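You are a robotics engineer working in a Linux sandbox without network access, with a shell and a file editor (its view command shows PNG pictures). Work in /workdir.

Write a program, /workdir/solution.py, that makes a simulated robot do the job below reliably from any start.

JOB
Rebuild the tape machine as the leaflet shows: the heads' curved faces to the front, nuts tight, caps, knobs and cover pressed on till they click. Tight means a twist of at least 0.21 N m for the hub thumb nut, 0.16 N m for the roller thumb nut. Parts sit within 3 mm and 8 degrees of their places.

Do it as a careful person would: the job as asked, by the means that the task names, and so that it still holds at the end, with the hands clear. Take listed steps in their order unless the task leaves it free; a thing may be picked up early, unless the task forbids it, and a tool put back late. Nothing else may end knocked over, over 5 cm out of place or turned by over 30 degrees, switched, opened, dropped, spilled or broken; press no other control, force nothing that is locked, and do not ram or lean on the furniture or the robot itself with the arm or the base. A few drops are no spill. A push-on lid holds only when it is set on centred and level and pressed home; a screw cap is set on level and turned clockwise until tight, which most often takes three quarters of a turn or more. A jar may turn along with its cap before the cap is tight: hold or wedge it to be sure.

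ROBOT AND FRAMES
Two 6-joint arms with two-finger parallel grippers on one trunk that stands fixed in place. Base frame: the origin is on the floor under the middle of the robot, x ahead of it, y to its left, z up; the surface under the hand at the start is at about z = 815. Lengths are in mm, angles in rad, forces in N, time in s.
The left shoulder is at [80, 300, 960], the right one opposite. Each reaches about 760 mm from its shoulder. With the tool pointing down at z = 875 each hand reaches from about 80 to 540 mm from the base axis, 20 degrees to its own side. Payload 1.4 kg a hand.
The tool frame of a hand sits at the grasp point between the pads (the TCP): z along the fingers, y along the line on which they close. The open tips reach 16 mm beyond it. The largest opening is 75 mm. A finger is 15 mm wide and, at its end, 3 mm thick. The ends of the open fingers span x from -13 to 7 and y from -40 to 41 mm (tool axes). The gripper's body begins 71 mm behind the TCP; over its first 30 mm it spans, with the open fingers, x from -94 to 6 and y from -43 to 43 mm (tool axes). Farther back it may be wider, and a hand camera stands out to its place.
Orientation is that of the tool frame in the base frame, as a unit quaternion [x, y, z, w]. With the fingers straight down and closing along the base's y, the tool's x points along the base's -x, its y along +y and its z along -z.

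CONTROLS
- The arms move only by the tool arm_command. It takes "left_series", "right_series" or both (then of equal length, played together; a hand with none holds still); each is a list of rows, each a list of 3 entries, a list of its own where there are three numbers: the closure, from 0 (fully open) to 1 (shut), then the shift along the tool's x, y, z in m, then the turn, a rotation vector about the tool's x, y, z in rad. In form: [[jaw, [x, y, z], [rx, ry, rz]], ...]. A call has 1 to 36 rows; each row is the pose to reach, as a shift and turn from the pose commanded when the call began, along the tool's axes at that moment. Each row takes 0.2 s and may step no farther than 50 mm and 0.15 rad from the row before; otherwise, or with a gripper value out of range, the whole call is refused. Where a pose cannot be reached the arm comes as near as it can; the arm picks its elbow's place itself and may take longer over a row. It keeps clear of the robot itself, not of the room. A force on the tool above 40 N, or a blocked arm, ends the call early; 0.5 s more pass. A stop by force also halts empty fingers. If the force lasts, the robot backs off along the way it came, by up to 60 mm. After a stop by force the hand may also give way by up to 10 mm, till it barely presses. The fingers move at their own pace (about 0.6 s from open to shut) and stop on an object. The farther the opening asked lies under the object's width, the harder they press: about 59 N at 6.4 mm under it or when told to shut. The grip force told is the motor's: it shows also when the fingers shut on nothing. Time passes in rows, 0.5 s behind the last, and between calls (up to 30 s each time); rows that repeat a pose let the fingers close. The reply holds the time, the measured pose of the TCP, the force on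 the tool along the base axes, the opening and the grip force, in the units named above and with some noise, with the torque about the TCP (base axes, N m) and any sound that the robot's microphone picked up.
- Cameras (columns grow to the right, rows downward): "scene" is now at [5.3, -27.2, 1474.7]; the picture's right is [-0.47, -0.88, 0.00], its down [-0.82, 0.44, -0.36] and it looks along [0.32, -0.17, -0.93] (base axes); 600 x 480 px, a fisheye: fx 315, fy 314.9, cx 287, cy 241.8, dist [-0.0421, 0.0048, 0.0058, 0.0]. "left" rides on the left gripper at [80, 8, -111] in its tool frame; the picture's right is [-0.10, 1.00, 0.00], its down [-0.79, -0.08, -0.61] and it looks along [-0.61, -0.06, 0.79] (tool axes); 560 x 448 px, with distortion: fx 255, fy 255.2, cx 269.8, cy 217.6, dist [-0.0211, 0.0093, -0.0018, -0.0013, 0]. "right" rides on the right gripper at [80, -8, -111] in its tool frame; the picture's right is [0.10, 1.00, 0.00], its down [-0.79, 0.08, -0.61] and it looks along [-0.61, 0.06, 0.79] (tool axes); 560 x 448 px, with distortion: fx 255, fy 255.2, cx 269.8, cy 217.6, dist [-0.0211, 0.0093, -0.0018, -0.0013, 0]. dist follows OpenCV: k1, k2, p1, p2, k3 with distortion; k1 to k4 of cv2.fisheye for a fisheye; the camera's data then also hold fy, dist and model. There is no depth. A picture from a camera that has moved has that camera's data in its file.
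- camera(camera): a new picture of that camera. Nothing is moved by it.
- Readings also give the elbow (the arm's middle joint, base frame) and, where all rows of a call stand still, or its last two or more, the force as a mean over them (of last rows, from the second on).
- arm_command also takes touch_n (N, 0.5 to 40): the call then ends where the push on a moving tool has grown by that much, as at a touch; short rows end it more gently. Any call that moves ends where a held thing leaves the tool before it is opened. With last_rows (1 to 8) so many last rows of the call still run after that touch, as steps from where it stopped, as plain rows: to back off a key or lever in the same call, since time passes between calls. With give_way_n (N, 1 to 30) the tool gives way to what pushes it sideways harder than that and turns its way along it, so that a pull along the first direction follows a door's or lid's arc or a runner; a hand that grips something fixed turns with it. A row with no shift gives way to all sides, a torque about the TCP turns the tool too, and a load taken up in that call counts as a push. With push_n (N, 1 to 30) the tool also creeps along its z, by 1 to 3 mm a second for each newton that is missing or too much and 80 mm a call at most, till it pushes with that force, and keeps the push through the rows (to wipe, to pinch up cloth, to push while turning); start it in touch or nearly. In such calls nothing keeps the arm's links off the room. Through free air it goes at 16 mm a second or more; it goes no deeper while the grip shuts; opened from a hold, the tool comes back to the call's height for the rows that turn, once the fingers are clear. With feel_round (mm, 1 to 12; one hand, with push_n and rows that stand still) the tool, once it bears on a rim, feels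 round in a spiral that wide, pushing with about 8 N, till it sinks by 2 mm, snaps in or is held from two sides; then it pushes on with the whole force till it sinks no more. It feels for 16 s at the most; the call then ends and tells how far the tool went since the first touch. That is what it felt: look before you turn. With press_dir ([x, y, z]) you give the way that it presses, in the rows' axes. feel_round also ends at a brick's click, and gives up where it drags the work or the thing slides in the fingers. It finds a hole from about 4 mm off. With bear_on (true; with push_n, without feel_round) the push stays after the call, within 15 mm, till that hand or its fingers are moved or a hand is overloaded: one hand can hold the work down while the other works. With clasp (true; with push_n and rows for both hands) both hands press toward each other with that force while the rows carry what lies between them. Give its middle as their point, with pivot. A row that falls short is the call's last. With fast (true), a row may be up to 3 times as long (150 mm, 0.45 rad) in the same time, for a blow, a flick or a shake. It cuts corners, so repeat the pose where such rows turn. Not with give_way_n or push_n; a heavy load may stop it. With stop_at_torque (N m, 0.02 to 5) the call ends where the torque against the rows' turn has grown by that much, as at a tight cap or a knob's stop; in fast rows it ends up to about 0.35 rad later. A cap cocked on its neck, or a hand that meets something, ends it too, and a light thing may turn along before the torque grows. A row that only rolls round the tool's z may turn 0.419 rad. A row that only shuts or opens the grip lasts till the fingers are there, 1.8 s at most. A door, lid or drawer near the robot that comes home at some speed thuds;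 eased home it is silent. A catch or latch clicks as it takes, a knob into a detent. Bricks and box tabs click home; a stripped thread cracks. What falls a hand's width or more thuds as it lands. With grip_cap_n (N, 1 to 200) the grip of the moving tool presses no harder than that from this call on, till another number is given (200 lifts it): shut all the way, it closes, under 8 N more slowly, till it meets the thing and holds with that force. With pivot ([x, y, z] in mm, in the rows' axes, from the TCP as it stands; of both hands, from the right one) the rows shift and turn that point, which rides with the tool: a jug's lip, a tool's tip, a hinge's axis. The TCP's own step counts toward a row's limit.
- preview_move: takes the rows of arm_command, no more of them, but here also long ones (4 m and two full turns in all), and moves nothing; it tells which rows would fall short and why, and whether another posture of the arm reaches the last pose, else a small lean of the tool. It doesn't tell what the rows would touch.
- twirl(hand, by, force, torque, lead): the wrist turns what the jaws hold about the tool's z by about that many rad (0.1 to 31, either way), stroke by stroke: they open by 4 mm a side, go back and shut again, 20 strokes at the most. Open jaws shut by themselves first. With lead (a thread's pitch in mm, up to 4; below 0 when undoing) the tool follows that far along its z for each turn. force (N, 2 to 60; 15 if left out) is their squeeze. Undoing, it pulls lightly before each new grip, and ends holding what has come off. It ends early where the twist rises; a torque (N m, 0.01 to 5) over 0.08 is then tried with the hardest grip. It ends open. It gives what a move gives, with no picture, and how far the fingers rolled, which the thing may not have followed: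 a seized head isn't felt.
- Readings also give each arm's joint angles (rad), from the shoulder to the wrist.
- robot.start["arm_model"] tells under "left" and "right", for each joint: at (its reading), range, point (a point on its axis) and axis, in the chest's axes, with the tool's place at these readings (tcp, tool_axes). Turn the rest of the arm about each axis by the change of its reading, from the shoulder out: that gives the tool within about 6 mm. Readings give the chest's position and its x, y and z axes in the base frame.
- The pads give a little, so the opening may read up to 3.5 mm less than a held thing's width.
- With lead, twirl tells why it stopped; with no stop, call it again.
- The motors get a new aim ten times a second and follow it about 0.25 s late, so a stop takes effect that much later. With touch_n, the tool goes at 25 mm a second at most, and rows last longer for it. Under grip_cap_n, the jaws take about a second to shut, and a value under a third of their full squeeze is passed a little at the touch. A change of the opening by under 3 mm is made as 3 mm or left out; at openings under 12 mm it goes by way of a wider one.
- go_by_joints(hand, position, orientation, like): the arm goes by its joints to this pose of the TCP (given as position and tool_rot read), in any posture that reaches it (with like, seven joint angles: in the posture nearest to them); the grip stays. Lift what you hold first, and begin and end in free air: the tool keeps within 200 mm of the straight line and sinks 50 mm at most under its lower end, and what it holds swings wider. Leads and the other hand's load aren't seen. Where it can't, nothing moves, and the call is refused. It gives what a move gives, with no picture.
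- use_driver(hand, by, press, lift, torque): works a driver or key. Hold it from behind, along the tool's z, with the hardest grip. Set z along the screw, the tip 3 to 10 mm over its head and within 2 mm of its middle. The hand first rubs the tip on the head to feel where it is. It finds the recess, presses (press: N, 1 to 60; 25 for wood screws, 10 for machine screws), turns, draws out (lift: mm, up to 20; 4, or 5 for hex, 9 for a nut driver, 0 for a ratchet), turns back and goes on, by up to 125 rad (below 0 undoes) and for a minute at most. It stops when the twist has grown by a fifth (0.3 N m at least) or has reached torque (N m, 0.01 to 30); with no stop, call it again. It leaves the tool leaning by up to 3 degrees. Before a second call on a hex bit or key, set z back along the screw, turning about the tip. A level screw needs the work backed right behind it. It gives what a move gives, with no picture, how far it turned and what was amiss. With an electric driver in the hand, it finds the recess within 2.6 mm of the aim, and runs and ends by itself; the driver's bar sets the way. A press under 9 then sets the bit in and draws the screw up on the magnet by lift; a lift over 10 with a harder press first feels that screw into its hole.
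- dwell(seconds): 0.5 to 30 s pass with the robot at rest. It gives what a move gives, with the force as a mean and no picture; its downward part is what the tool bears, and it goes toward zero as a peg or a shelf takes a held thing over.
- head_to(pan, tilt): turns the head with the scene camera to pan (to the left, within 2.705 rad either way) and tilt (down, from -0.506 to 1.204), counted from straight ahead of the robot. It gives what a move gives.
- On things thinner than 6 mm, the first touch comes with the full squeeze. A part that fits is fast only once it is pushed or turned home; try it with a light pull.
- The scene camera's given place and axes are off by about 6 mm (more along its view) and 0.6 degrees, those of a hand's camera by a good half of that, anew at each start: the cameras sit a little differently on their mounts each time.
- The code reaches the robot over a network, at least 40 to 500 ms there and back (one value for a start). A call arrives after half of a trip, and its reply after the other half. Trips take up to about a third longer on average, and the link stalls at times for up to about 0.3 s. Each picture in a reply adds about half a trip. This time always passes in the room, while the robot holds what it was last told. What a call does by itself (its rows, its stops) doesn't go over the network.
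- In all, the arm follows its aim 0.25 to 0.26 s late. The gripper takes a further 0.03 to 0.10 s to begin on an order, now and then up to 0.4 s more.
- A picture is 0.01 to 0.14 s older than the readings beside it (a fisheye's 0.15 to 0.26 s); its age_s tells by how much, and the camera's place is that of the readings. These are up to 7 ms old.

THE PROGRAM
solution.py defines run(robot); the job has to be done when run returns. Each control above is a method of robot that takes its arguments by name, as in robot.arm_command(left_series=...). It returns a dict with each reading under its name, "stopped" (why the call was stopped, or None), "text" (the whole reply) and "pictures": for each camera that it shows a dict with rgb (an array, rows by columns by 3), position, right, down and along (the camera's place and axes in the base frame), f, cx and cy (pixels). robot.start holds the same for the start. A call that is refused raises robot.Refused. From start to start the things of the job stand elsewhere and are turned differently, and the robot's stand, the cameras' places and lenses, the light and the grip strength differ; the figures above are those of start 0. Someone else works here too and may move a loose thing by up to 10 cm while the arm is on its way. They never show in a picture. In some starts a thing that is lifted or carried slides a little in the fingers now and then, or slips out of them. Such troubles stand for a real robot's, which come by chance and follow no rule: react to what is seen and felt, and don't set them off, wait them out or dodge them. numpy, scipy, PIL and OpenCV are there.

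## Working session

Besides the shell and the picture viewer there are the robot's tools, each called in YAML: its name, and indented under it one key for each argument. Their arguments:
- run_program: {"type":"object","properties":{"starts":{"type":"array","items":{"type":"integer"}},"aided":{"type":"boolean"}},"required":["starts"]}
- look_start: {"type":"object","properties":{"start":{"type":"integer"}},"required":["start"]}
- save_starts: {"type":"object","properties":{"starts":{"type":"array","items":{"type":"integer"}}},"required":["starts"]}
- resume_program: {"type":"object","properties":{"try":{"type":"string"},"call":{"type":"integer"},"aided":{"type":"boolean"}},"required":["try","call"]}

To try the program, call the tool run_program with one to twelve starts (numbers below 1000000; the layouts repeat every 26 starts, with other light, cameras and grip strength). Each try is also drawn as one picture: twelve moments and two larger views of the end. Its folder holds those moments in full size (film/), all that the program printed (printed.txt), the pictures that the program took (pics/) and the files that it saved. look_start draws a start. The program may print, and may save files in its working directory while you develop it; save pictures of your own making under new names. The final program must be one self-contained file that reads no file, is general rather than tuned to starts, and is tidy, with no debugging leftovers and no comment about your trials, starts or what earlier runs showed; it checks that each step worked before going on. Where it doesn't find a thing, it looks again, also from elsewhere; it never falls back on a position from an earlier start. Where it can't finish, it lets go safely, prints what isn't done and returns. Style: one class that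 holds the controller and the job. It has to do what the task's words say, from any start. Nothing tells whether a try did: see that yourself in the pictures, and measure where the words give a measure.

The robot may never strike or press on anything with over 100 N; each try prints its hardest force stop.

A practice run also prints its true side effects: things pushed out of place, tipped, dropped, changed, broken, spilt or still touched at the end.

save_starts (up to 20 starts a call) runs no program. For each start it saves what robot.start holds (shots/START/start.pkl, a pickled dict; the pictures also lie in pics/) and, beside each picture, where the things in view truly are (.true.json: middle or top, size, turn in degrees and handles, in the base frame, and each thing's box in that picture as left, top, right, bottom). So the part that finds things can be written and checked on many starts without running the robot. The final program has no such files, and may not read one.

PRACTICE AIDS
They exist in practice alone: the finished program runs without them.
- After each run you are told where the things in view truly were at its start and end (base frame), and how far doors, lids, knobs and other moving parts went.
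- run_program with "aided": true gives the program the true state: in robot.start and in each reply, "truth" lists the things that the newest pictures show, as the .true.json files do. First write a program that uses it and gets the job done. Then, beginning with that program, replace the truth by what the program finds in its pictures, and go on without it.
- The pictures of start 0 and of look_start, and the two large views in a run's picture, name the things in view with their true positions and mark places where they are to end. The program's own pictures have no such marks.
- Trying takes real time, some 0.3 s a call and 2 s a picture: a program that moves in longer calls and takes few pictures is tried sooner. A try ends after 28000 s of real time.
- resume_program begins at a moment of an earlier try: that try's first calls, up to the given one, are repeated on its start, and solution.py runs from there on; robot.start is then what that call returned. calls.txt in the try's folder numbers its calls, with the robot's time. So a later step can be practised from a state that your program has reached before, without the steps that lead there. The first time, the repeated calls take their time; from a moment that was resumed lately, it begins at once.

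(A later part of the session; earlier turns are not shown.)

```bash
cd /workdir/dev/src; cat 50_class* 55_see*
```

```text
class TapeMachineJob:
    """The controller of both arms and the job they do."""

    def __init__(self, robot):
        self.robot = robot
        self.arms = {hand: self.describe_arm(hand) for hand in HANDS}
        self.parts = []
        self.fixtures = machine_solids() + [block(0, 0, 2000, 2000, TABLE - 100, TABLE)]
        self.table = self.fixtures[-1]
        self.deck = self.working = self.spots = self.sharpness = None
        self.note_readings(robot.start)
        for arm in self.arms.values():
            arm.aim = arm.reading

    # ------------------------------------------------------------------------------------------------------ readings

    def describe_arm(self, hand):
        start = self.robot.start
        model = start["arm_model"][hand]
        used = [0, 1, 3, 4, 5, 6]
        points = np.array(model["point"])[used] + start["chest position"]
        axes = unit(np.array(model["axis"])[used])
        tool = pose(np.add(model["tcp"], start["chest position"]),
                    Rotation.from_matrix(np.transpose(model["tool_axes"])).as_matrix())
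        wrist = points[4] + axes[4] * ((points[5] - points[4]) @ axes[4])
        arm = Record(hand=hand, side=1 if hand == "left" else -1, foot=np.r_[points[0, :2], points[1, 2]],
                     shoulder=np.linalg.norm((points[1] - points[0])[:2]),
                     links=np.linalg.norm(np.diff([*points[1:4], wrist], axis=0), axis=1),
                     hand_offset=(tool[:3, 3] - wrist) @ tool[:3, :3], mount=from_twist(CAMERA_MOUNTS[hand]),
                     base=pose((0, 0, -PANEL_HEIGHT)), errors=0 * ARM_ERRORS, spread=np.diag(ARM_ERRORS ** 2),
                     sightings=[], finger_sightings=[], offset=np.eye(4), jaw=FULL_OPENING, load=None,
                     fell_short=False, viewpoints=None, last_view=None)
        senses = np.sign([axes[0, 2], 1, 1, 1, axes[4] @ np.cross(axes[3], points[3] - wrist), -axes[5] @ tool[:3, 2]])
        ends = np.array(model["range"])[used].T - np.array(model["at"])[used]
        arm.limits = np.sort(arm_angles(arm, tool) + senses * ends, axis=0)
        arm.limits[0, 2] = STRAIGHTEST_ELBOW
        return arm

    def note_readings(self, reply):
        for hand, arm in self.arms.items():
            arm.reading = pose(reply[hand + "_position"], Rotation.from_quat(reply[hand + "_tool_rot"]).as_matrix())
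            arm.angles = arm_angles(arm, arm.reading)
            arm.opening = reply[hand + "_gripper_width"]
            arm.force, arm.moment = np.array(reply[hand + "_contact_force"]), np.array(reply[hand + "_moment"])
        return reply

    @staticmethod
    def tool(arm):
        return arm.offset @ true_tool(arm, arm.angles)

    # -------------------------------------------------------------------------------------------------------- motion

    def send(self, arm, aims, **options):
        """Play poses of the base frame, one a row."""
        for first in range(0, len(aims), 36):
            rows = aims[first:first + 36]
            series = [[float(1 - arm.jaw / FULL_OPENING), (twist[:3] / 1000).tolist(), twist[3:].tolist()]
                      for twist in to_twist(inverse(arm.aim) @ rows)]
            reply = self.note_readings(self.robot.arm_command(**{arm.hand + "_series": series}, **options))
            arm.aim = arm.reading if reply["stopped"] else rows[-1]
            arm.fell_short |= "out of reach" in reply["text"]
            if reply["stopped"]:
                break
        return reply

    def follow(self, arm, path, pace=45.0, ending=(), **options):
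        """Run through joint angles, given close together, at up to pace mm a row, easing in and out.

        The ending holds joint angles for rows that follow as they are.
        """
        aims = np.concatenate([[arm.aim], arm_frames(arm, path)[0]])
        steps = to_twist(inverse(aims[:-1]) @ aims[1:])
        costs = np.maximum(np.linalg.norm(steps[:, :3], axis=1) / pace,
                           np.linalg.norm(steps[:, 3:], axis=1) / np.minimum(0.14, pace / 200))
        covered = np.r_[0, np.cumsum(costs + 1e-9)]
        speeds = np.r_[0.5, np.ones(max(0, int(np.ceil(covered[-1] - 1.35)))), 0.6, 0.25]
        marks = np.interp(np.cumsum(speeds) / speeds.sum() * covered[-1], covered, np.arange(len(covered)))
        index = np.minimum(marks.astype(int), len(steps) - 1)
        rows = aims[index] @ from_twist(steps[index] * (marks - index)[:, None])
        return self.send(arm, np.concatenate([rows, arm_frames(arm, np.reshape(ending, (-1, 6)))[0]]), **options)

    def move_straight(self, arm, goal, pace=25.0, shake=False, **options):
        """With shake, a dying shake at the end frees the joints from their friction."""
        path = angles_for(arm, between(self.aimed(arm), goal, np.linspace(0.1, 1, 10)))
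        ending = path[-1] + np.outer([1.5, 1.5, -1.1, -1.1, 0.8, 0.8, -0.5, -0.5, 0.25, 0], DITHER) if shake else ()
        return self.follow(arm, path, pace, ending, **options)

    def move_joints(self, arm, *stops):
        stops = [arm_angles(arm, arm.aim), *stops]
        return self.follow(arm, np.vstack([np.linspace(a, b, 25)[1:] for a, b in zip(stops, stops[1:])]))

    def set_jaw(self, arm, opening, **options):
        arm.jaw = float(np.clip(opening, 0, FULL_OPENING))
        return self.send(arm, np.array([arm.aim] * 2), **options)

    @staticmethod
    def parking_angles(arm):
        return arm_angles(arm, pose(arm.foot + about(2, 1.45 * arm.side) @ (250, 0, 35), tool_axes(1.45 * arm.side, 0)))

    # ------------------------------------------------------------------------------------------ pictures, calibration

    def take_picture(self, camera):
        picture = self.robot.camera(camera=camera)["pictures"][camera]
        axes = Rotation.from_matrix(np.transpose([picture["right"], picture["down"], picture["along"]])).as_matrix()
        image = np.asarray(picture["rgb"], np.float32)
        return Record(image=image, told=pose(picture["position"], axes), hidden=np.zeros(image.shape[:2], np.uint8),
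                      focal=np.array([picture["f"], picture.get("fy", picture["f"])]),
                      centre=np.array([picture["cx"], picture["cy"]]), fisheye=picture.get("model") == "fisheye",
                      distortion=np.array(picture.get("dist", np.zeros(5)), float), located=False, arm=None)

    @staticmethod
    def camera_pose(arm, angles, errors):
        return true_tool(arm, angles, errors) @ true_mount(arm, errors[..., 16:22])

    def camera_slopes(self, arm, angles):
        """The camera's poses at these readings, and how each moves with each of the arm's errors."""
        nudges = np.vstack([0 * ARM_ERRORS, np.diag(ARM_ERRORS * 1e-3)])
        poses = self.camera_pose(arm, angles[:, None], arm.errors + nudges)
        slopes = to_twist(inverse(poses[:, :1]) @ poses[:, 1:]) / (ARM_ERRORS * 1e-3)[:, None]
        return poses[:, 0], np.swapaxes(slopes, 1, 2)

    @staticmethod
    def play_spread(slopes):
        by_play = slopes[..., 6:12] * JOINT_PLAY
        return by_play @ np.swapaxes(by_play, -1, -2) + np.diag([0.2] * 3 + [0.0007] * 3) ** 2

    def calibrate(self, arm):
        """Fit the arm's errors to all the camera poses that the deck has shown."""
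        angles, seen, spreads = (np.reshape([sighting[i] for sighting in arm.sightings], (-1, *shape))
                                 for i, shape in enumerate([(6,), (4, 4), (6, 6)]))
        for _ in range(3):
            poses, slopes = self.camera_slopes(arm, angles)
            misses = to_twist(inverse(poses) @ seen)
            weights = np.linalg.inv(spreads + self.play_spread(slopes))
            weights /= 1 + (np.einsum("ni,nij,nj->n", misses, weights, misses) * (len(angles) > 6) / 40)[:, None, None]
            information = np.diag(ARM_ERRORS ** -2.0) + np.einsum("nia,nij,njb->ab", slopes, weights, slopes)
            pull = np.einsum("nia,nij,nj->a", slopes, weights, misses) - arm.errors / ARM_ERRORS ** 2
            if arm.finger_sightings:
                mounts, spreads_of_mounts = zip(*arm.finger_sightings)
                weight = np.linalg.inv(np.mean(spreads_of_mounts, 0) + np.diag([0.3] * 3 + [0.002] * 3) ** 2)
                information[16:22, 16:22] += weight
                pull[16:22] += weight @ (np.median(mounts, 0) - arm.errors[16:22])
            arm.spread = np.linalg.inv(information)
            arm.errors = arm.errors + arm.spread @ pull

    def locate(self, view, spread):
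        """Correct a view's pose by the deck's edges.  Returns the fit, or None where too little of the deck shows."""
        def deck_for(twist):
            return view.pose @ inverse(from_twist(twist)) @ inverse(view.pose)

        start = None
        if np.sqrt(np.trace(spread[3:, 3:])) + np.sqrt(np.trace(spread[:3, :3])) / 400 > 0.03:
            start = search_edges(view, deck_edges(view.pose[:3, 3]), deck_for, spread)
        solids = self.solids(fixed=False) + [solid for arm in self.arms.values() if arm.load and arm is view.arm
                                             for solid in part_solids(arm.load.kind, view.tool @ arm.load.in_hand)]
        edges = deck_edges(view.pose[:3, 3])
        edges = edges[unblocked(edges[:, :3], view.pose[:3, 3], solids, 2)]
        fit = fit_edges(view, lambda eye: edges, deck_for, spread * 4, start)
        if fit.hits < 60 or fit.share < 0.6:
            return None
        view.pose, view.located = view.pose @ from_twist(fit.values), True
        return fit

    def sight_fingers(self, arm, view):
        """Learn from the fingers' outlines how the camera sits on its hand."""
        view.pose = np.eye(4)
        edges = finger_edges(arm.opening)
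        fit = fit_edges(view, lambda eye: edges, lambda errors: inverse(true_mount(arm, errors)),
                        np.diag(ARM_ERRORS[16:22] * 1.3) ** 2, arm.errors[16:22], reaches=(14, 10, 6, 4, 2, 2))
        if fit.share > 0.7:
            arm.finger_sightings.append((fit.values, fit.spread))
            self.calibrate(arm)

    def look(self, arm):
        """A picture from a hand, with the camera's and the tool's true poses."""
        view = self.take_picture(arm.hand)
        angles = arm_angles(arm, view.told @ inverse(arm.mount))
        if arm.load is None and arm.opening > 30 and len(arm.finger_sightings) < 5:
            self.sight_fingers(arm, view)
        (camera,), (slopes,) = self.camera_slopes(arm, angles[None])
        view.arm, view.pose, view.tool = arm, arm.offset @ camera, arm.offset @ true_tool(arm, angles)
        view.hidden = outlines(view, [carried(view.tool, body) for body in gripper_bodies(arm.opening)], 3)
        expected = view.pose
        fit = self.locate(view, slopes @ arm.spread @ slopes.T + self.play_spread(slopes))
        if fit:
            view.tool = view.pose @ inverse(expected) @ view.tool
            arm.sightings.append((angles, view.pose, np.linalg.inv(fit.information + np.diag([1e-3] * 3 + [10] * 3))))
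            self.calibrate(arm)
        view.angles, view.fit, arm.offset, arm.last_view = angles, fit, view.tool @ inverse(true_tool(arm, angles)), view
        return view

    def look_with_head(self, pan, tilt):
        self.note_readings(self.robot.head_to(pan=float(pan), tilt=float(tilt)))
        self.note_readings(self.robot.dwell(seconds=0.5))
        view = self.take_picture("scene")
        view.pose = view.told if self.deck is None else inverse(self.deck) @ view.told
        return view

    def find_deck(self):
        """Look about for the machine and make its frame the frame of all work."""
        pattern = np.full((76, 116, 3), (55, 100, 140), np.float32)
        for colour, x, y, deep, wide in (((130, 80, 55), 0, 0, 125, 200), ((170, 168, 155), 0, 0, 125, 188),
                                         ((170, 125, 25), -40, 0, 17, 50), ((235, 230, 190), 60, 0, 15, 55)):
            pattern[round(38 + (x - deep) / 4):round(38 + (x + deep) / 4),
                    round(58 + (y - wide) / 4):round(58 + (y + wide) / 4)] = colour
        for pan, tilt in ((0, 0.95), (0.5, 0.95), (-0.5, 0.95), (0, 0.6)):
            view = self.look_with_head(pan, tilt)
            grid, matches = plan_grid((0, -800), (1000, 800), 4, PANEL_HEIGHT), []
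            for turn in np.arange(-0.6, 0.61, 0.04):
                points = grid @ about(2, turn).T
                match = cv2.matchTemplate(sample(view.image, project(view, points)), pattern, cv2.TM_CCOEFF_NORMED)
                row, column = np.unravel_index(np.argmax(match), match.shape)
                matches.append((match.max(), pose(points[row + 38, column + 58], about(2, turn))))
            view.pose = inverse(max(matches, key=lambda match: match[0])[1]) @ view.told
            if self.locate(view, np.diag([8] * 3 + [0.015] * 3) ** 2):
                deck = view.told @ inverse(view.pose)
                self.deck = pose((*deck[:2, 3], PANEL_HEIGHT), about(2, heading_of(deck)))
                for arm in self.arms.values():
                    arm.base = inverse(self.deck)
                base = inverse(self.deck)
                self.fixtures.append(block(*base[:2, 3], 163, 420, 778 - PANEL_HEIGHT, 855 - PANEL_HEIGHT, heading_of(base)))
                return view
        raise RuntimeError("the tape machine was not found")


    # ------------------------------------------------------------------------------------------- what is on the table

    def blockers(self, view):
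        """All that may hide a loose part in a picture."""
        solids = [solid for solid in self.fixtures if solid[7] > TABLE] + [
            solid for part in self.parts if part.pose[2, 3] > TABLE + 30 for solid in part_solids(part.kind, part.pose)]
        for arm in self.arms.values():
            joints = carried(arm.base, arm_frames(arm, arm.angles)[1])
            hand = carried(self.tool(arm), np.array([(-20, 0, -25), (-45, 0, -90), (60, 0, -115)], float))
            for x, y, z in np.vstack([*np.linspace(joints[:-1], joints[1:], 4), hand]):
                if np.linalg.norm((x, y, z) - view.pose[:3, 3]) > 220 or arm is not view.arm:
                    solids.append(block(x, y, 60, 60, z - 55, z + 55))
        return solids

    def observe(self, view, reach=None):
        """Bring the list of things on the table up to date with a picture.  Returns those that it shows."""
        if not read_colours(view, self.table, self.blockers(view)):
            return []
        eye, shown = view.pose[:3, 3], []
        reach = reach or view.focal[0] * (4.0 if view.fisheye else 2.2)
        ranges = np.linalg.norm(self.spots - eye, axis=1)
        clear = (sample(view.depth, project(view, self.spots + 10 * UP)) > ranges - 10) & (ranges < reach)
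        self.sharpness = np.maximum(self.sharpness, clear * view.focal[0] / ranges)
        loose = [part for part in self.parts if part.pose[2, 3] < TABLE + 30 and part.in_hand is None]
        for matches in find_parts(view, self.spots[ranges < reach]):
            best = max(matches, key=lambda match: match.score)
            sharpness = best.shown / best.whole * view.focal[0] / np.linalg.norm(best.pose[:3, 3] - eye)
            gaps = [np.linalg.norm((part.pose - best.pose)[:3, 3]) / max(26, part.kind.radius + 6, best.kind.radius + 6) for part in loose]
            if min(gaps, default=1) < 1:
                part = loose[np.argmin(gaps)]
            else:
                part = new_part(best.kind, best.pose)
                self.parts.append(part)
            if not any(part is other for other in shown):
                shown.append(part)
                part.votes = part.votes + sharpness ** 3 * np.array([match.score / best.score for match in matches]).clip(0)
                match = matches[np.argmax(part.votes)]
                sharpness *= (best.shown / best.whole) ** 2 * (1 if view.located or np.linalg.norm(best.pose[:3, 3] - eye) < 260 else 0.3)
                if sharpness > 0.6 * part.sharpness or match.kind is not part.kind:
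                    part.kind, part.pose, part.sharpness = match.kind, match.pose, max(sharpness, part.sharpness)
        for part in loose:
            distance = np.linalg.norm(part.pose[:3, 3] - eye)
            if not any(part is other for other in shown) and view.focal[0] / distance > min(0.7, part.sharpness):
                spots = project(view, carried(part.pose, FACES[part.kind.name][:, :3]))
                visible = sample(view.open.astype(np.float32), spots) > 0.9
                if visible.mean() > 0.5 and sample(view.explained, spots)[visible].mean() > 0.8:
                    self.forget(part)
        return shown

    def forget(self, part):
        self.parts = [other for other in self.parts if other is not part]
        self.sharpness[np.linalg.norm((self.spots - part.pose[:3, 3])[:, :2], axis=1) < 150] = 0

    def survey_with_head(self):
        for arm in self.arms.values():
            self.park(arm)
        views = [self.look_with_head(np.arctan2(*self.deck[1::-1, 3]) / 2 + pan, 0.95) for pan in (-0.45, 0.45, 0)]
        for view in views:
            self.locate(view, np.diag([8] * 3 + [0.015] * 3) ** 2)
        if self.spots is None:
            self.table, solids = find_furnishings([view for view in views if read_colours(view, self.table, self.blockers(view))])
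            self.fixtures += solids
            spots = plan_grid((-400, -800), (500, 800), 4, TABLE).reshape(-1, 3)
            reach = np.min([np.linalg.norm((spots - carried(arm.base, arm.foot[None]))[:, :2], axis=1) for arm in self.arms.values()], 0)
            self.spots = spots[self.on_table(spots, 6) & (distances(spots + 10 * UP, self.fixtures, 8) > 4) & (reach < 800)]
            self.sharpness = np.zeros(len(self.spots))
        for view in views:
            self.observe(view)

    def on_table(self, points, margin):
        x, y, yaw, deep, wide = self.table[:5]
        return (np.abs((points - (x, y, 0)) @ about(2, yaw))[..., :2] < (deep - margin, wide - margin)).all(-1)

    def viewpoints(self, arm):
        """Joint angles at which a hand stands in free air with its camera looking down."""
        if arm.viewpoints is None:
            swing, out, height, turn, pitch = np.random.default_rng(0).uniform(
                (-1.1, 150, 70, -1.9, -0.7), (1.1, 680, 330, 1.9, 0.8), (12000, 5)).T
            foot = carried(arm.base, arm.foot[None])[0]
            tools = pose(vectors(foot[0] + out * np.cos(swing), foot[1] + out * np.sin(swing), height), tool_axes(swing + turn, pitch))
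            angles = angles_for(arm, tools)
            angles = angles[(joint_room(arm, angles) > 0.08) & (arm.side * carried(self.deck, tools[:, :3, 3])[:, 1] > -120)]
            arm.viewpoints = angles[self.clearance(arm, angles, FULL_OPENING, self.fixtures, most=40) > 30][:1200]
        return arm.viewpoints

    def look_for(self, points, wanted=0.0, arms=None):
        """Take the picture that adds most to the sharpness, in pixels per mm, with which points have been seen."""
        options = []
        for arm in arms or self.arms.values():
            angles, view = self.viewpoints(arm), arm.last_view
            cameras = self.camera_pose(arm, angles, arm.errors)
            eyes, lens = cameras[:, None, :3, 3], Record(**{**vars(view), "pose": np.eye(4)})
            lens.hidden = outlines(lens, [carried(inverse(arm.mount), body) for body in gripper_bodies(FULL_OPENING)], 15)
            lens.hidden[:20] = lens.hidden[:, :20] = lens.hidden[:, -20:] = 1
            seen = (in_sight(lens, carried(inverse(cameras), points))
                    & unblocked(points, eyes, [solid for solid in self.fixtures if solid[7] > TABLE and solid[3] > 60], 4))
            sharpness = np.minimum(view.focal[0] / np.linalg.norm(points - eyes, axis=-1), 1.2) * unit(eyes - points)[..., 2] ** 0.3
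            gains = (seen * np.maximum(sharpness - wanted, 0)).sum(1)
            gains *= 1 + 0.3 * in_sight(lens, carried(inverse(cameras), DECK_CORNERS)).mean(1) + 0.1 * (arm is self.working)
            options.append((gains.max(), arm, np.argmax(gains)))
        gain, arm, index = max(options, key=lambda option: option[0])
        if gain > 0:
            angles, arm.viewpoints = arm.viewpoints[index], np.delete(arm.viewpoints, index, 0)
            self.use(arm)
            arm.jaw = FULL_OPENING
            self.travel(arm, true_tool(arm, angles))
            return self.look(arm)

    def survey_with_hands(self, arms=None):
        """Look once at what has been seen worst."""
        urgent = np.flatnonzero(self.sharpness < 0.2)
        chosen = np.r_[urgent[::1 + len(urgent) // 250], np.arange(0, len(self.spots), 1 + len(self.spots) // 150)]
        view = self.look_for(self.spots[chosen] + 12 * UP, self.sharpness[chosen], arms)
        return view and self.observe(view)
```

```bash
cd /workdir/dev/src; cat 60_plan* 70_act*
```

```text
    # ------------------------------------------------------------------------------------------------------ planning

    def solids(self, without=None, fixed=True):
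        return self.fixtures * fixed + [solid for part in self.parts if part is not without and part.in_hand is None
                                        for solid in part_solids(part.kind, part.pose)]

    @staticmethod
    def clearance(arm, angles, opening, solids, load=None, most=12.0):
        """How near the arm, the hand and points that it carries come to any solid.  Fingertips may go nearer to tops."""
        tools = true_tool(arm, angles)
        fingers = FINGER_POINTS[:, :3] + vectors(0, np.multiply.outer(opening, FINGER_POINTS[:, 3] / 2), 0)
        points = carried(tools, fingers) + np.outer(FINGER_POINTS[:, 2] > -1, 3 * UP)
        if load is not None:
            points = np.concatenate([points, carried(tools, load) + 3 * UP], -2)
        joints = carried(arm.base, arm_frames(arm, angles)[1])
        links = np.einsum("lj,njk->nlk", [[0, 1, 0, 0], [0, .6, .4, 0], [0, .3, .7, 0], [0, 0, 1, 0], [0, 0, 0, 1]], joints)
        gaps = distances(np.concatenate([carried(tools, HAND_BALLS[:, :3]), links], -2), solids, most + 45)
        return np.min([distances(points, solids, most).min(-1), (gaps - np.r_[HAND_BALLS[:, 3], [45] * 5]).min(-1),
                       body_room(arm, angles) - 1], 0)

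    def rate(self, arm, tools, outs, openings, solids, limits=np.inf):
        """The cost of having the tool at poses and of leaving them by the ways out; endless where it is over the limits."""
        angles, away = angles_for(arm, tools), angles_for(arm, pose(outs) @ tools)
        room = np.minimum(joint_room(arm, angles), joint_room(arm, away))
        costs = (np.maximum(0.3 - room, 0) / 0.13) ** 2 + 2 * (1 + tools[:, 2, 2]) + 0.15 * angles[:, 5] ** 2
        open_ = np.flatnonzero((room > 0.03) & (costs < limits))
        gaps, openings = np.zeros(len(tools)), np.broadcast_to(openings, len(tools))
        gaps[open_] = 12
        for share in (0.0, 1.0, 0.3, 0.6):
            if len(open_):
                way = angles[open_] + share * (away - angles)[open_]
                gaps[open_] = np.minimum(gaps[open_], self.clearance(arm, way, openings[open_], solids))
                open_ = open_[gaps[open_] > LEAST_GAP]
        return np.where(gaps > LEAST_GAP, costs + (np.maximum(7 - gaps, 0) / 2.2) ** 2, np.inf)

    def picks(self, kind, frame, solids, styles=STYLES):
        """The best grips on a standing part, one for each hand and way of holding it."""
        heading, pitch = (a.ravel() for a in np.meshgrid(HEADINGS, PITCHES))
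        sides = np.round(heading / (np.pi / 2), 2) % 4 * bool(kind.box)
        best = {}
        for style in styles:
            limit = min([pick.cost for pick in best.values()], default=np.inf) + RELAY_COST
            if style.cost > limit - 3:
                break
            tools, outs, widths, firm = holds(kind, heading, pitch, style)
            openings = widths + style.spare + 3 * (sides % 1 > 0)
            extra = np.where(firm & (openings <= FULL_OPENING), style.cost + 3 * (sides % 1 > 0), np.inf)
            for arm in self.arms.values():
                costs = self.rate(arm, frame @ tools, outs @ frame[:3, :3].T, openings, solids, min(limit, 1e3) - extra) + extra
                for i in np.flatnonzero(costs < limit):
                    key = (arm.hand, sides[i], pitch[i], style.lean, style.shift, style.shallow)
                    if key not in best or costs[i] < best[key].cost:
                        best[key] = Record(arm=arm, cost=costs[i], hold=tools[i], out=frame[:3, :3] @ outs[i], width=widths[i],
                                           opening=openings[i], square=sides[i] % 1 == 0 and style.lean == 0)
        return sorted(best.values(), key=lambda pick: pick.cost)

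    def best_put(self, arm, hold, width, frames, rise, solids, extra=0.0):
        """Of a part's possible poses, the one that a hand with this hold sets it in best."""
        costs = self.rate(arm, frames @ hold, np.tile(rise * UP, (len(frames), 1)), width + 6, solids) + extra
        return Record(cost=costs.min(), frame=frames[np.argmin(costs)])

    def best_seating(self, arm, hold, width, kind, seat, solids):
        yaws = {"head cover": [0, np.pi]}.get(kind.name, [0] if kind.box else HEADINGS)
        grazing = (max(0.0, np.arctan2(-hold[2, 0], -hold[2, 2]) - 0.4) / 0.16) ** 2
        return self.best_put(arm, hold, width, seat @ pose(axes=about(2, yaws)), entry_height(seat) + 8, solids, grazing)

    def direct_move(self, picks, kind, seat, solids):
        """The cheapest of the grips that let a part be seated as it is held."""
        best = Record(cost=np.inf, pick=None, direct=True)
        for pick in picks:
            if pick.square and pick.cost < best.cost:
                cost = pick.cost + self.best_seating(pick.arm, pick.hold, pick.width, kind, seat, solids).cost
                if cost < best.cost:
                    best = Record(cost=cost, pick=pick, direct=True)
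        return best

    def waiting_places(self, part, seat, solids):
        """Poses on the panel or the table from which a part is easily taken to its seat, and what that costs."""
        kind = part.kind
        spots = np.vstack([plan_grid((-100, -170), (105, 171), 10, 0.0).reshape(-1, 3),
                           plan_grid((-240, -440), (160, 441), 20, TABLE).reshape(-1, 3)])
        room = distances(spots + 2.5 * UP, [solid for solid in solids if solid[7] > 2 or TABLE < solid[7] < 0], 70)
        room = np.minimum(room, np.where(spots[:, 2] == 0, (DECK_HALF - (0, 12) - np.abs(spots[:, :2])).min(1) + 12,
                                         distances(spots + 5 * UP, self.fixtures[:1], 200) - 30)) - min(kind.radius, 30)
        room[~self.on_table(spots, 60)] = 0
        reaches = [np.linalg.norm((spots - carried(arm.base, arm.foot[None]))[:, :2], axis=1) for arm in self.arms.values()]
        costs = (np.maximum(np.max(reaches, 0) - 440, 0) / 40 + np.maximum(30 - room, 0) / 6 + (spots[:, 2] < 0)
                 + np.linalg.norm(spots - seat[:3, 3], axis=1) / 300)
        chosen, frames, onward = [], [], []
        for i in np.argsort(costs):
            if room[i] > 12 and len(chosen) < 12 and all(np.linalg.norm(spots[i] - other) > 80 for other in chosen):
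                chosen.append(spots[i])
        for spot in chosen:
            for yaw in HEADINGS[::6] if kind.box else [0.0]:
                frame = pose(spot, about(2, yaw))
                hull = carried(frame, part_hull(kind))
                if (distances(hull + 2.5 * UP, [solid for solid in solids if solid[7] > spot[2] + 2]).min() > 8
                        and (spot[2] < 0 or (np.abs(hull[:, :2]) < DECK_HALF - (0, 13)).all())):
                    cost = self.direct_move(self.picks(kind, frame, solids, STYLES[:1]), kind, seat, solids).cost
                    for turn in (0, 0.26, -0.26) if kind.box else HEADINGS[::2]:
                        frames.append(frame @ pose(axes=about(2, turn)))
                        onward.append(min(cost, 20) + 0.5 * (spot[2] < 0))
        return np.array(frames).reshape(-1, 4, 4), np.array(onward)

    def plan_move(self, part, seat):
        """The grip for a part's next move: to its seat, or to a place from which it can be taken there better."""
        kind, solids = part.kind, self.solids(without=part)
        picks = self.picks(kind, part.pose, solids)
        plan = self.direct_move(picks, kind, seat, solids)
        detour = RELAY_COST * (1 + part.moves)
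        if picks and picks[0].cost + detour + 2 < plan.cost:
            frames, onward = self.waiting_places(part, seat, solids)
            for pick in picks[:20] if len(frames) else ():
                if pick.cost + detour + onward.min() < plan.cost:
                    put = self.best_put(pick.arm, pick.hold, pick.width, frames, kind.height + 10, solids, onward)
                    if pick.cost + detour + put.cost < plan.cost:
                        plan = Record(cost=pick.cost + detour + put.cost, pick=pick, direct=False, frame=put.frame)
        return plan

    @staticmethod
    def climb(arm, path, height, gaps_at):
        """Lengthen a path of joint angles till the tool is at a height, each step as clear of things as can be."""
        for _ in range(50):
            tool = true_tool(arm, path[-1])
            if tool[2, 3] >= height:
                break
            trials = angles_for(arm, pose(CLIMB_STEPS[:, :3]) @ tool @ from_twist(CLIMB_STEPS * (0, 0, 0, 1, 1, 1)))
            scores = (CLIMB_STEPS[:, 2] - 25 * np.abs(CLIMB_STEPS[:, 3:]).sum(1)
                      - 100 * np.maximum(0.1 - joint_room(arm, trials), 0))
            if np.argmax(scores) or gaps_at(trials[:1])[0] < 10:
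                scores += 2 * np.minimum(gaps_at(trials), 10)
            path.append(trials[np.argmax(scores)])

    def travel(self, arm, goal):
        """Take the tool to a pose through free air."""
        solids, opening = self.solids(), max(arm.jaw, arm.opening)
        load = arm.load and carried(arm.load.in_hand, part_hull(arm.load.kind))

        def gaps_at(angles):
            return self.clearance(arm, np.asarray(angles), opening, solids, load, 22)

        up, down, best = [arm_angles(arm, arm.aim)], [angles_for(arm, goal)], (-np.inf, None)
        for height in (TABLE, 50, 80, 105, 130, 160, 200, 250):
            for way in (up, down):
                self.climb(arm, way, height, gaps_at)
            crossing = np.linspace(up[-1], down[-1], 40)
            places, gaps = true_tool(arm, crossing)[:, :3, 3], gaps_at(crossing)
            wanted = np.min([np.minimum(gaps[end] - 1 + 0.2 * np.linalg.norm((places - places[end])[:, :2], axis=1), 20)
                             for end in (0, -1)], 0)
            score = min((gaps - wanted).min(), 0) + 100 * min(gaps.min() - min(gaps[0], gaps[-1], 3), 0)
            if score > best[0]:
                best = (score, np.vstack([up, crossing, down[::-1]]))
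            if score == 0:
                break
        path = best[1]
        gaps = gaps_at(path)
        if gaps.min() < min(gaps[0], gaps[-1], 1.5) - 1.5:
            raise Trouble("there is no free way for the hand")
        reply, arm.offset = self.follow(arm, path, np.clip(2.2 * gaps, 10, 45)), np.eye(4)
        if reply["stopped"]:
            raise Trouble("the hand met something on its way")
        if arm.fell_short or np.linalg.norm((arm.aim - arm.reading)[:3, 3]) > 9:
            arm.aim, arm.fell_short = arm.reading, False
            self.move_straight(arm, goal, 12)

    @staticmethod
    def aimed(arm):
        """Where the tool would truly be if the arm stood just as it was last told."""
        return true_tool(arm, arm_angles(arm, arm.aim))

    # ------------------------------------------------------------------------------------------------ moving one part

    def shift(self, arm, goal, pace=12.0, **options):
        """Move by as much as the tool truly is from a goal."""
        return self.move_straight(arm, goal @ inverse(self.tool(arm)) @ self.aimed(arm), pace, **options)

    def settle(self, arm, goal, tolerance=0.8):
        """Bring the tool to a pose in free air, exactly above all in x and y."""
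        aim = inverse(arm.offset) @ goal
        for _ in range(4):
            if self.move_straight(arm, aim, 12, shake=True)["stopped"]:
                raise Trouble("the hand met something")
            miss = (goal - self.tool(arm))[:3, 3]
            say('    settle',miss) #DBG
            if np.hypot(*miss[:2]) < tolerance and abs(miss[2]) < 2.5 or arm.fell_short:
                return
            aim = between(self.tool(arm), goal, 0.8) @ inverse(self.tool(arm)) @ aim

    def sink(self, arm, start, depths, radius):
        """Lower the tool from a pose, circling a little so that a held part finds its way over a post."""
        turns, radii = np.arange(len(depths)) * np.pi / 3, radius * np.minimum(np.arange(len(depths))[::-1] / 2, 1)
        ways = pose(vectors(radii * np.cos(turns), radii * np.sin(turns), -np.asarray(depths)))
        return self.send(arm, arm_frames(arm, angles_for(arm, ways @ start))[0])

    @staticmethod
    def bearing(arm, angles, point, force, torque=(0, 0, 0)):
        """How far beyond these angles the joints must be told to go for the tool to bear on a point."""
        tools = true_tool(arm, angles + np.vstack([np.zeros(6), 1e-5 * np.eye(6)]))
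        moves = to_twist(pose(-point) @ tools[1:] @ inverse(tools[0]) @ pose(point)) / 1e-5
        return (moves[:, :3] @ force / 1000 + moves[:, 3:] @ torque) / JOINT_STIFFNESS

    def measure(self, view, part, spread=4.0):
        """Fit a standing part's place to a picture."""
        kind, frame, solids = part.kind, part.pose, self.solids(without=part)
        edges = part_edges(kind, (inverse(frame) @ view.pose)[:3, 3])
        edges = edges[unblocked(carried(frame, edges[:, :3]), view.pose[:3, 3], solids, slack=6)]

        def frame_for(values):
            return frame @ pose(values[..., :3], about(2, values[..., 3]))

        spreads = np.diag([spread, spread, 0.4 if view.located else 1.0, 0.15 if kind.box else 1e-3, SIZE_DOUBT]) ** 2
        fit = fit_edges(view, lambda eye: edges, lambda values: swollen(frame_for(values), kind, values[..., 4]), spreads,
                        reaches=(10, 7, 5, 3, 2, 2))
        fit.pose = frame_for(fit.values)
        say('  measure',view.call,view.located,fit.values,fit.hits,fit.seen) #DBG
        if fit.share > 0.5:
            level = pose(-fit.values[2] * UP)
            part.pose = level @ fit.pose
            view.arm.offset = level @ view.arm.offset
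        return fit

    def measure_held(self, view, part):
        """Fit a held part's pose in the hand to a picture.  It sits as it was gripped, unless that fits clearly worse."""
        kind, frame = part.kind, view.tool @ part.in_hand
        ahead = unit(np.cross(view.tool[:3, 1], frame[:3, 2]))
        middle = pose(frame[:3, 3] + frame[:3, 2] * kind.height / 2, np.c_[ahead, np.cross(frame[:3, 2], ahead), frame[:3, 2]])

        def frame_for(values):
            return middle @ from_twist(values[..., :6]) @ inverse(middle) @ frame

        def fitted(spreads, start=None):
            return fit_edges(view, lambda eye: part_edges(kind, eye), lambda values: swollen(frame_for(values), kind, values[..., 6]),
                             np.diag([*spreads, 0.03 if kind.box else 1e-3, SIZE_DOUBT]) ** 2, start, 0 * view.hidden, (6, 4, 3, 2, 2))

        fit = fitted((1.2, 1.0, 1.0, 0.008, 0.01))
        fit.shifted = False
        if fit.share < 0.85 or np.linalg.norm(fit.values[:3]) > 2.5:
            other = max((fitted((1.5, 1.0, 7.0, 0.015, 0.03 + abs(tilt)), (0, 0, drop, 0, tilt, 0, 0))
                         for drop in (0, -4, -8, -12) for tilt in (0, 0.25, -0.25)), key=lambda fit: fit.hits)
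            if other.hits > fit.hits + 0.06 * fit.seen or other.hits > 0.95 * fit.hits and other.values[2] < -3:
                fit, fit.shifted = other, True
        fit.pose = frame_for(fit.values)
        say('  held',view.call,view.fit and (view.fit.hits,view.fit.seen),fit.values[:3],(fit.values[3:]*100).round(1),fit.hits,fit.seen,'SHIFTED'*fit.shifted) #DBG
        return fit

    def pick_up(self, part, pick):
        arm = pick.arm
        self.use(arm)
        arm.jaw = pick.opening
        self.travel(arm, pose(pick.out) @ part.pose @ pick.hold)
        self.measure(self.look(arm), part)
        goal = part.pose @ pick.hold
        self.settle(arm, pose(pick.out) @ goal, 1.2)
        self.shift(arm, goal)
        self.measure(self.look(arm), part, 2.0)
        goal = part.pose @ pick.hold
        say('  down',(goal - self.tool(arm))[:3, 3]) #DBG
        if np.linalg.norm((goal - self.tool(arm))[:3, 3]) > 1.5:
            self.shift(arm, goal)
        self.set_jaw(arm, 0)
        say('  grip',arm.opening,pick.width,(goal - self.tool(arm))[:3, 3]) #DBG
        part.in_hand, arm.load = inverse(self.tool(arm)) @ part.pose, part

    def held_pose(self, arm):
        return self.tool(arm) @ arm.load.in_hand

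    def thread_on(self, arm, seat):
        """Find the post with the held part, touch by touch.  Returns the tool's aim with the part just on it.

        The first touch is made beside the post's middle, to feel its height.  The camera judges distance worst, so the
        doubt about the hole's place is longest along its line of sight.  Each touch rules out the spot where it landed.
        """
        part, entry, chances = arm.load, entry_height(seat), None
        for _ in range(5):
            view = self.look(arm)
            fit = self.measure_held(view, part)
            if chances is None or fit.shifted:
                part.in_hand = inverse(view.tool) @ fit.pose
                sight = unit((fit.pose - view.pose)[:3, 3])[:2]
                doubt = np.linalg.inv(0.6 ** 2 * np.eye(2) + 1.5 ** 2 * np.outer(sight, sight))
                chances = (1 + np.einsum("xyi,ij,xyj->xy", SEARCH_SPOTS, doubt, SEARCH_SPOTS) / 4) ** -3
                top, target = None, 3.2 * unit(view.tool[:2, 1])
            self.settle(arm, pose((*target, entry + 4)) @ seat @ inverse(part.in_hand), 1.5)
            hover = raised(self.aimed(arm), entry + 4 - (self.held_pose(arm) - seat)[2, 3])
            for _ in range(7):
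                self.sink(arm, hover, [0, 0, 0, 2, 4, 6, 8, 10, 11.5, 11.5, 11.5], 1.2)
                landed = (self.held_pose(arm) - seat)[:3, 3] - entry * UP
                say('  peck',target,landed,arm.force) #DBG
                if landed[2] < (-5.5 if top is None else top - 2.4):
                    say('  IN',part.kind.name,'sight',sight,'across',unit(view.tool[:2,1]),'landed',landed,'top',top) #DBG
                    part.in_hand = inverse(self.tool(arm)) @ raised(self.held_pose(arm), -(top or 0))
                    return raised(hover, -4 + landed[2])
                self.sink(arm, hover, [0], 0)
                if landed[2] > 3.5:
                    break
                chances *= 1 - 0.9 * np.exp(-(np.linalg.norm(SEARCH_SPOTS - landed[:2], axis=2) / 1.1) ** 4)
                top = landed[2] if top is None else (top + landed[2]) / 2
                here, target = (landed[:2] + target) / 2, SEARCH_SPOTS.reshape(-1, 2)[np.argmax(gaussian_filter(chances, 2.5))]
                hover = pose((*target - here, 0)) @ hover
        raise Trouble("the part did not go onto its post")

    def slide_down(self, arm, seat, aim):
        """Take a part down its post.  Where it catches on a shoulder, lift it a little and try to one side."""
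        height, aside, catches = (self.held_pose(arm) - seat)[2, 3], np.eye(4), 0
        while height > 2 and catches < 12:
            depth = min(height + 6, 13)
            self.sink(arm, aside @ aim, np.r_[[-2] * 2 * (catches > 0), np.linspace(0, depth, 7)[1:], depth, depth], 1.2)
            sunk = height - (self.held_pose(arm) - seat)[2, 3]
            say('  home',(self.held_pose(arm)-seat)[:3,3],arm.force) #DBG
            height, aim = height - sunk, raised(aim, -sunk)
            if sunk < min(height + sunk, depth) - 4 or sunk < 1:
                catches += 1
                if height < 8 and catches > 2:
                    break
                aside = pose(about(2, 2.4 * catches) @ (0.8 + 0.15 * catches, 0, 0))

    def turning_arc(self, kind, seat):
        """The hand that can turn a nut farthest in one stroke, and its tool's poses along that stroke."""
        headings, solids, best = -np.arange(0, 4 * np.pi, ARC_STEP), self.solids(), (-np.inf, None, None)
        solids = [solid for solid in solids if np.hypot(*(solid[:2] - seat[:2, 3])) > 3 or solid[7] < seat[2, 3] + 1]
        for arm in self.arms.values():
            for pitch in PITCHES[3:]:
                tools = seat @ holds(kind, headings, pitch, STYLES[0])[0]
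                angles = angles_for(arm, tools)
                free = (joint_room(arm, angles) > 0.12) & (joint_room(arm, angles_for(arm, raised(tools, 35))) > 0.03)
                if free.any():
                    free[free] = self.clearance(arm, angles[free], kind.grip + 10, solids) > 2
                ends = np.flatnonzero(np.diff(np.r_[False, free, False])).reshape(-1, 2)
                for first, last in ends:
                    score = min((last - first) * ARC_STEP, 2.7) * (1 - 0.3 * abs(pitch)) * (1 + 0.15 * (arm is self.working))
                    spare = max(0, (last - first - 54) // 2)
                    if score > best[0]:
                        best = (score, arm, tools[first + spare:last - spare])
        if best[0] < 0.2:
            raise Trouble("no hand can turn the nut")
        return best[1:]

    def twist_felt(self, arm, seat):
        """The torque on the hand about an upright axis."""
        lever = self.deck[:3, :3] @ (self.tool(arm) - seat)[:3, 3] / 1000
        return (arm.moment + np.cross(lever, arm.force))[2]

    def tighten(self, part, seat):
        """Turn a nut clockwise, stroke by stroke; once the twist rises, in small steps till it is well over the mark."""
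        kind = part.kind
        arm, arc = self.turning_arc(kind, seat)
        height, at = (part.pose - seat)[2, 3], len(arc) // 2
        say('  arc',arm.hand,len(arc)*ARC_STEP,np.arccos(-arc[0,2,2]),height) #DBG
        self.use(arm)
        arm.jaw = kind.grip + 10
        self.travel(arm, raised(arc[at], height + 18))
        self.look(arm)
        self.settle(arm, raised(arc[at], height + 12), 1.2)
        self.shift(arm, raised(arc[at], height))
        arc = inverse(arm.offset) @ arc
        self.set_jaw(arm, 0)
        free, wary, firm, turned = [0.06], 0, 0, 0.0
        while firm < 2 and turned < 80:
            if at == len(arc) - 1:
                self.set_jaw(arm, kind.grip + 10)
                self.follow(arm, angles_for(arm, raised(arc[::-1], height)), 28)
                self.set_jaw(arm, 0)
                at = 0
            last = at + 1 if wary else len(arc) - 1
            path = angles_for(arm, raised(arc[at + 1:last + 1], height - (3 if turned < 6 else 1)))
            if self.follow(arm, path, 28, **({} if wary else {"stop_at_torque": 0.35}))["stopped"]:
                wary, last = 8, at + np.argmin(np.abs(wrap(heading_of(arc[at:]) - heading_of(true_tool(arm, arm.angles)))))
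            twist = self.twist_felt(arm, seat) - np.median(free)
            if not wary:
                free.append(twist + np.median(free))
            wary, firm = 6 if twist > 0.15 else max(wary - 1, 0), firm + 1 if twist > 1.5 * kind.torque else 0
            turned, height = turned + (last - at) * ARC_STEP, max(0, height - (last - at) * ARC_STEP * THREAD_PITCH / (2 * np.pi))
            at = last
            say('  turn',round(turned,2),'h',round(height,1),'twist',twist.round(2),np.median(free).round(2),(self.tool(arm)-arm.offset@arc[at])[:3,3],arm.force,arm.opening,wary,extra(self.robot.last)[-30:]*('heard' in self.robot.last['text'])) #DBG
        if hasattr(self,'after_tight'): self.after_tight(arm,arc,at,seat,part) #DBG
        self.let_go(arm, part, raised(seat, height))
        return firm == 2

    def let_go(self, arm, part, frame):
        """Take the strain off the arm, open the fingers and draw them away upward."""
        self.follow(arm, angles_for(arm, raised(true_tool(arm, arm.angles), -1.0))[None], 15)
        self.set_jaw(arm, arm.opening + 9)
        part.in_hand, part.pose, arm.load = None, frame, None
        self.move_straight(arm, raised(self.aimed(arm), part.kind.height + 5), 15)

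    def press_home(self, part, seat):
        """Press on a part's top with the shut fingers till it clicks."""
        top, solids = seat[:3, 3] + part.kind.height * UP, self.solids(without=part)
        heading, pitch = (a.ravel() for a in np.meshgrid(HEADINGS, np.arange(-3, 8) / 10))
        corners = vectors(np.interp(pitch, (-0.1, 0.1), (-5, 5.5)), 0, FINGER_TIP)
        tools = pose(top, tool_axes(heading, pitch)) @ pose(-corners)
        options = []
        for arm in self.arms.values():
            costs = self.rate(arm, tools, np.tile(15 * UP, (len(tools), 1)), 0, solids) + 2 * (arm is not self.working)
            for i in np.argsort(costs)[:60]:
                angles = angles_for(arm, tools[i])
                push = self.bearing(arm, angles, top, -UP)
                room = min(joint_room(arm, angles + 38 * push) * 100, body_room(arm, angles + 38 * push))
                options.append((costs[i] + max(3 - room, 0), arm, tools[i]))
        cost, arm, tool = min(options, key=lambda option: option[0])
        self.use(arm)
        arm.jaw = 0
        self.travel(arm, raised(tool, 14))
        self.look(arm)
        self.settle(arm, raised(tool, 10))
        above = self.aimed(arm)
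        self.shift(arm, tool)
        angles, last = arm_angles(arm, arm.aim), 0
        push = self.bearing(arm, angles, top, -UP)
        for force in (8, 14, 20, 25, 30, 34, 38):
            reply, last = self.follow(arm, angles + np.outer(np.linspace(last, force, 5)[1:], push), 10), force
            say('  push',force,(self.tool(arm)-tool)[:3,3],arm.force,reply['stopped'],extra(reply)) #DBG
            if "heard" in reply["text"] or reply["stopped"]:
                break
        if not reply["stopped"]:
            self.follow(arm, angles + np.outer(np.linspace(last, 0, 8)[1:], push), 25)
        self.move_straight(arm, above, 15)
        return "heard" in reply["text"]

    def use(self, arm):
        self.working = arm
        for other in self.arms.values():
            if other is not arm:
                self.park(other)

    def park(self, arm):
        goal = self.parking_angles(arm)
        if np.abs(arm.angles - goal).max() > 0.1:
            self.travel(arm, true_tool(arm, goal))
```

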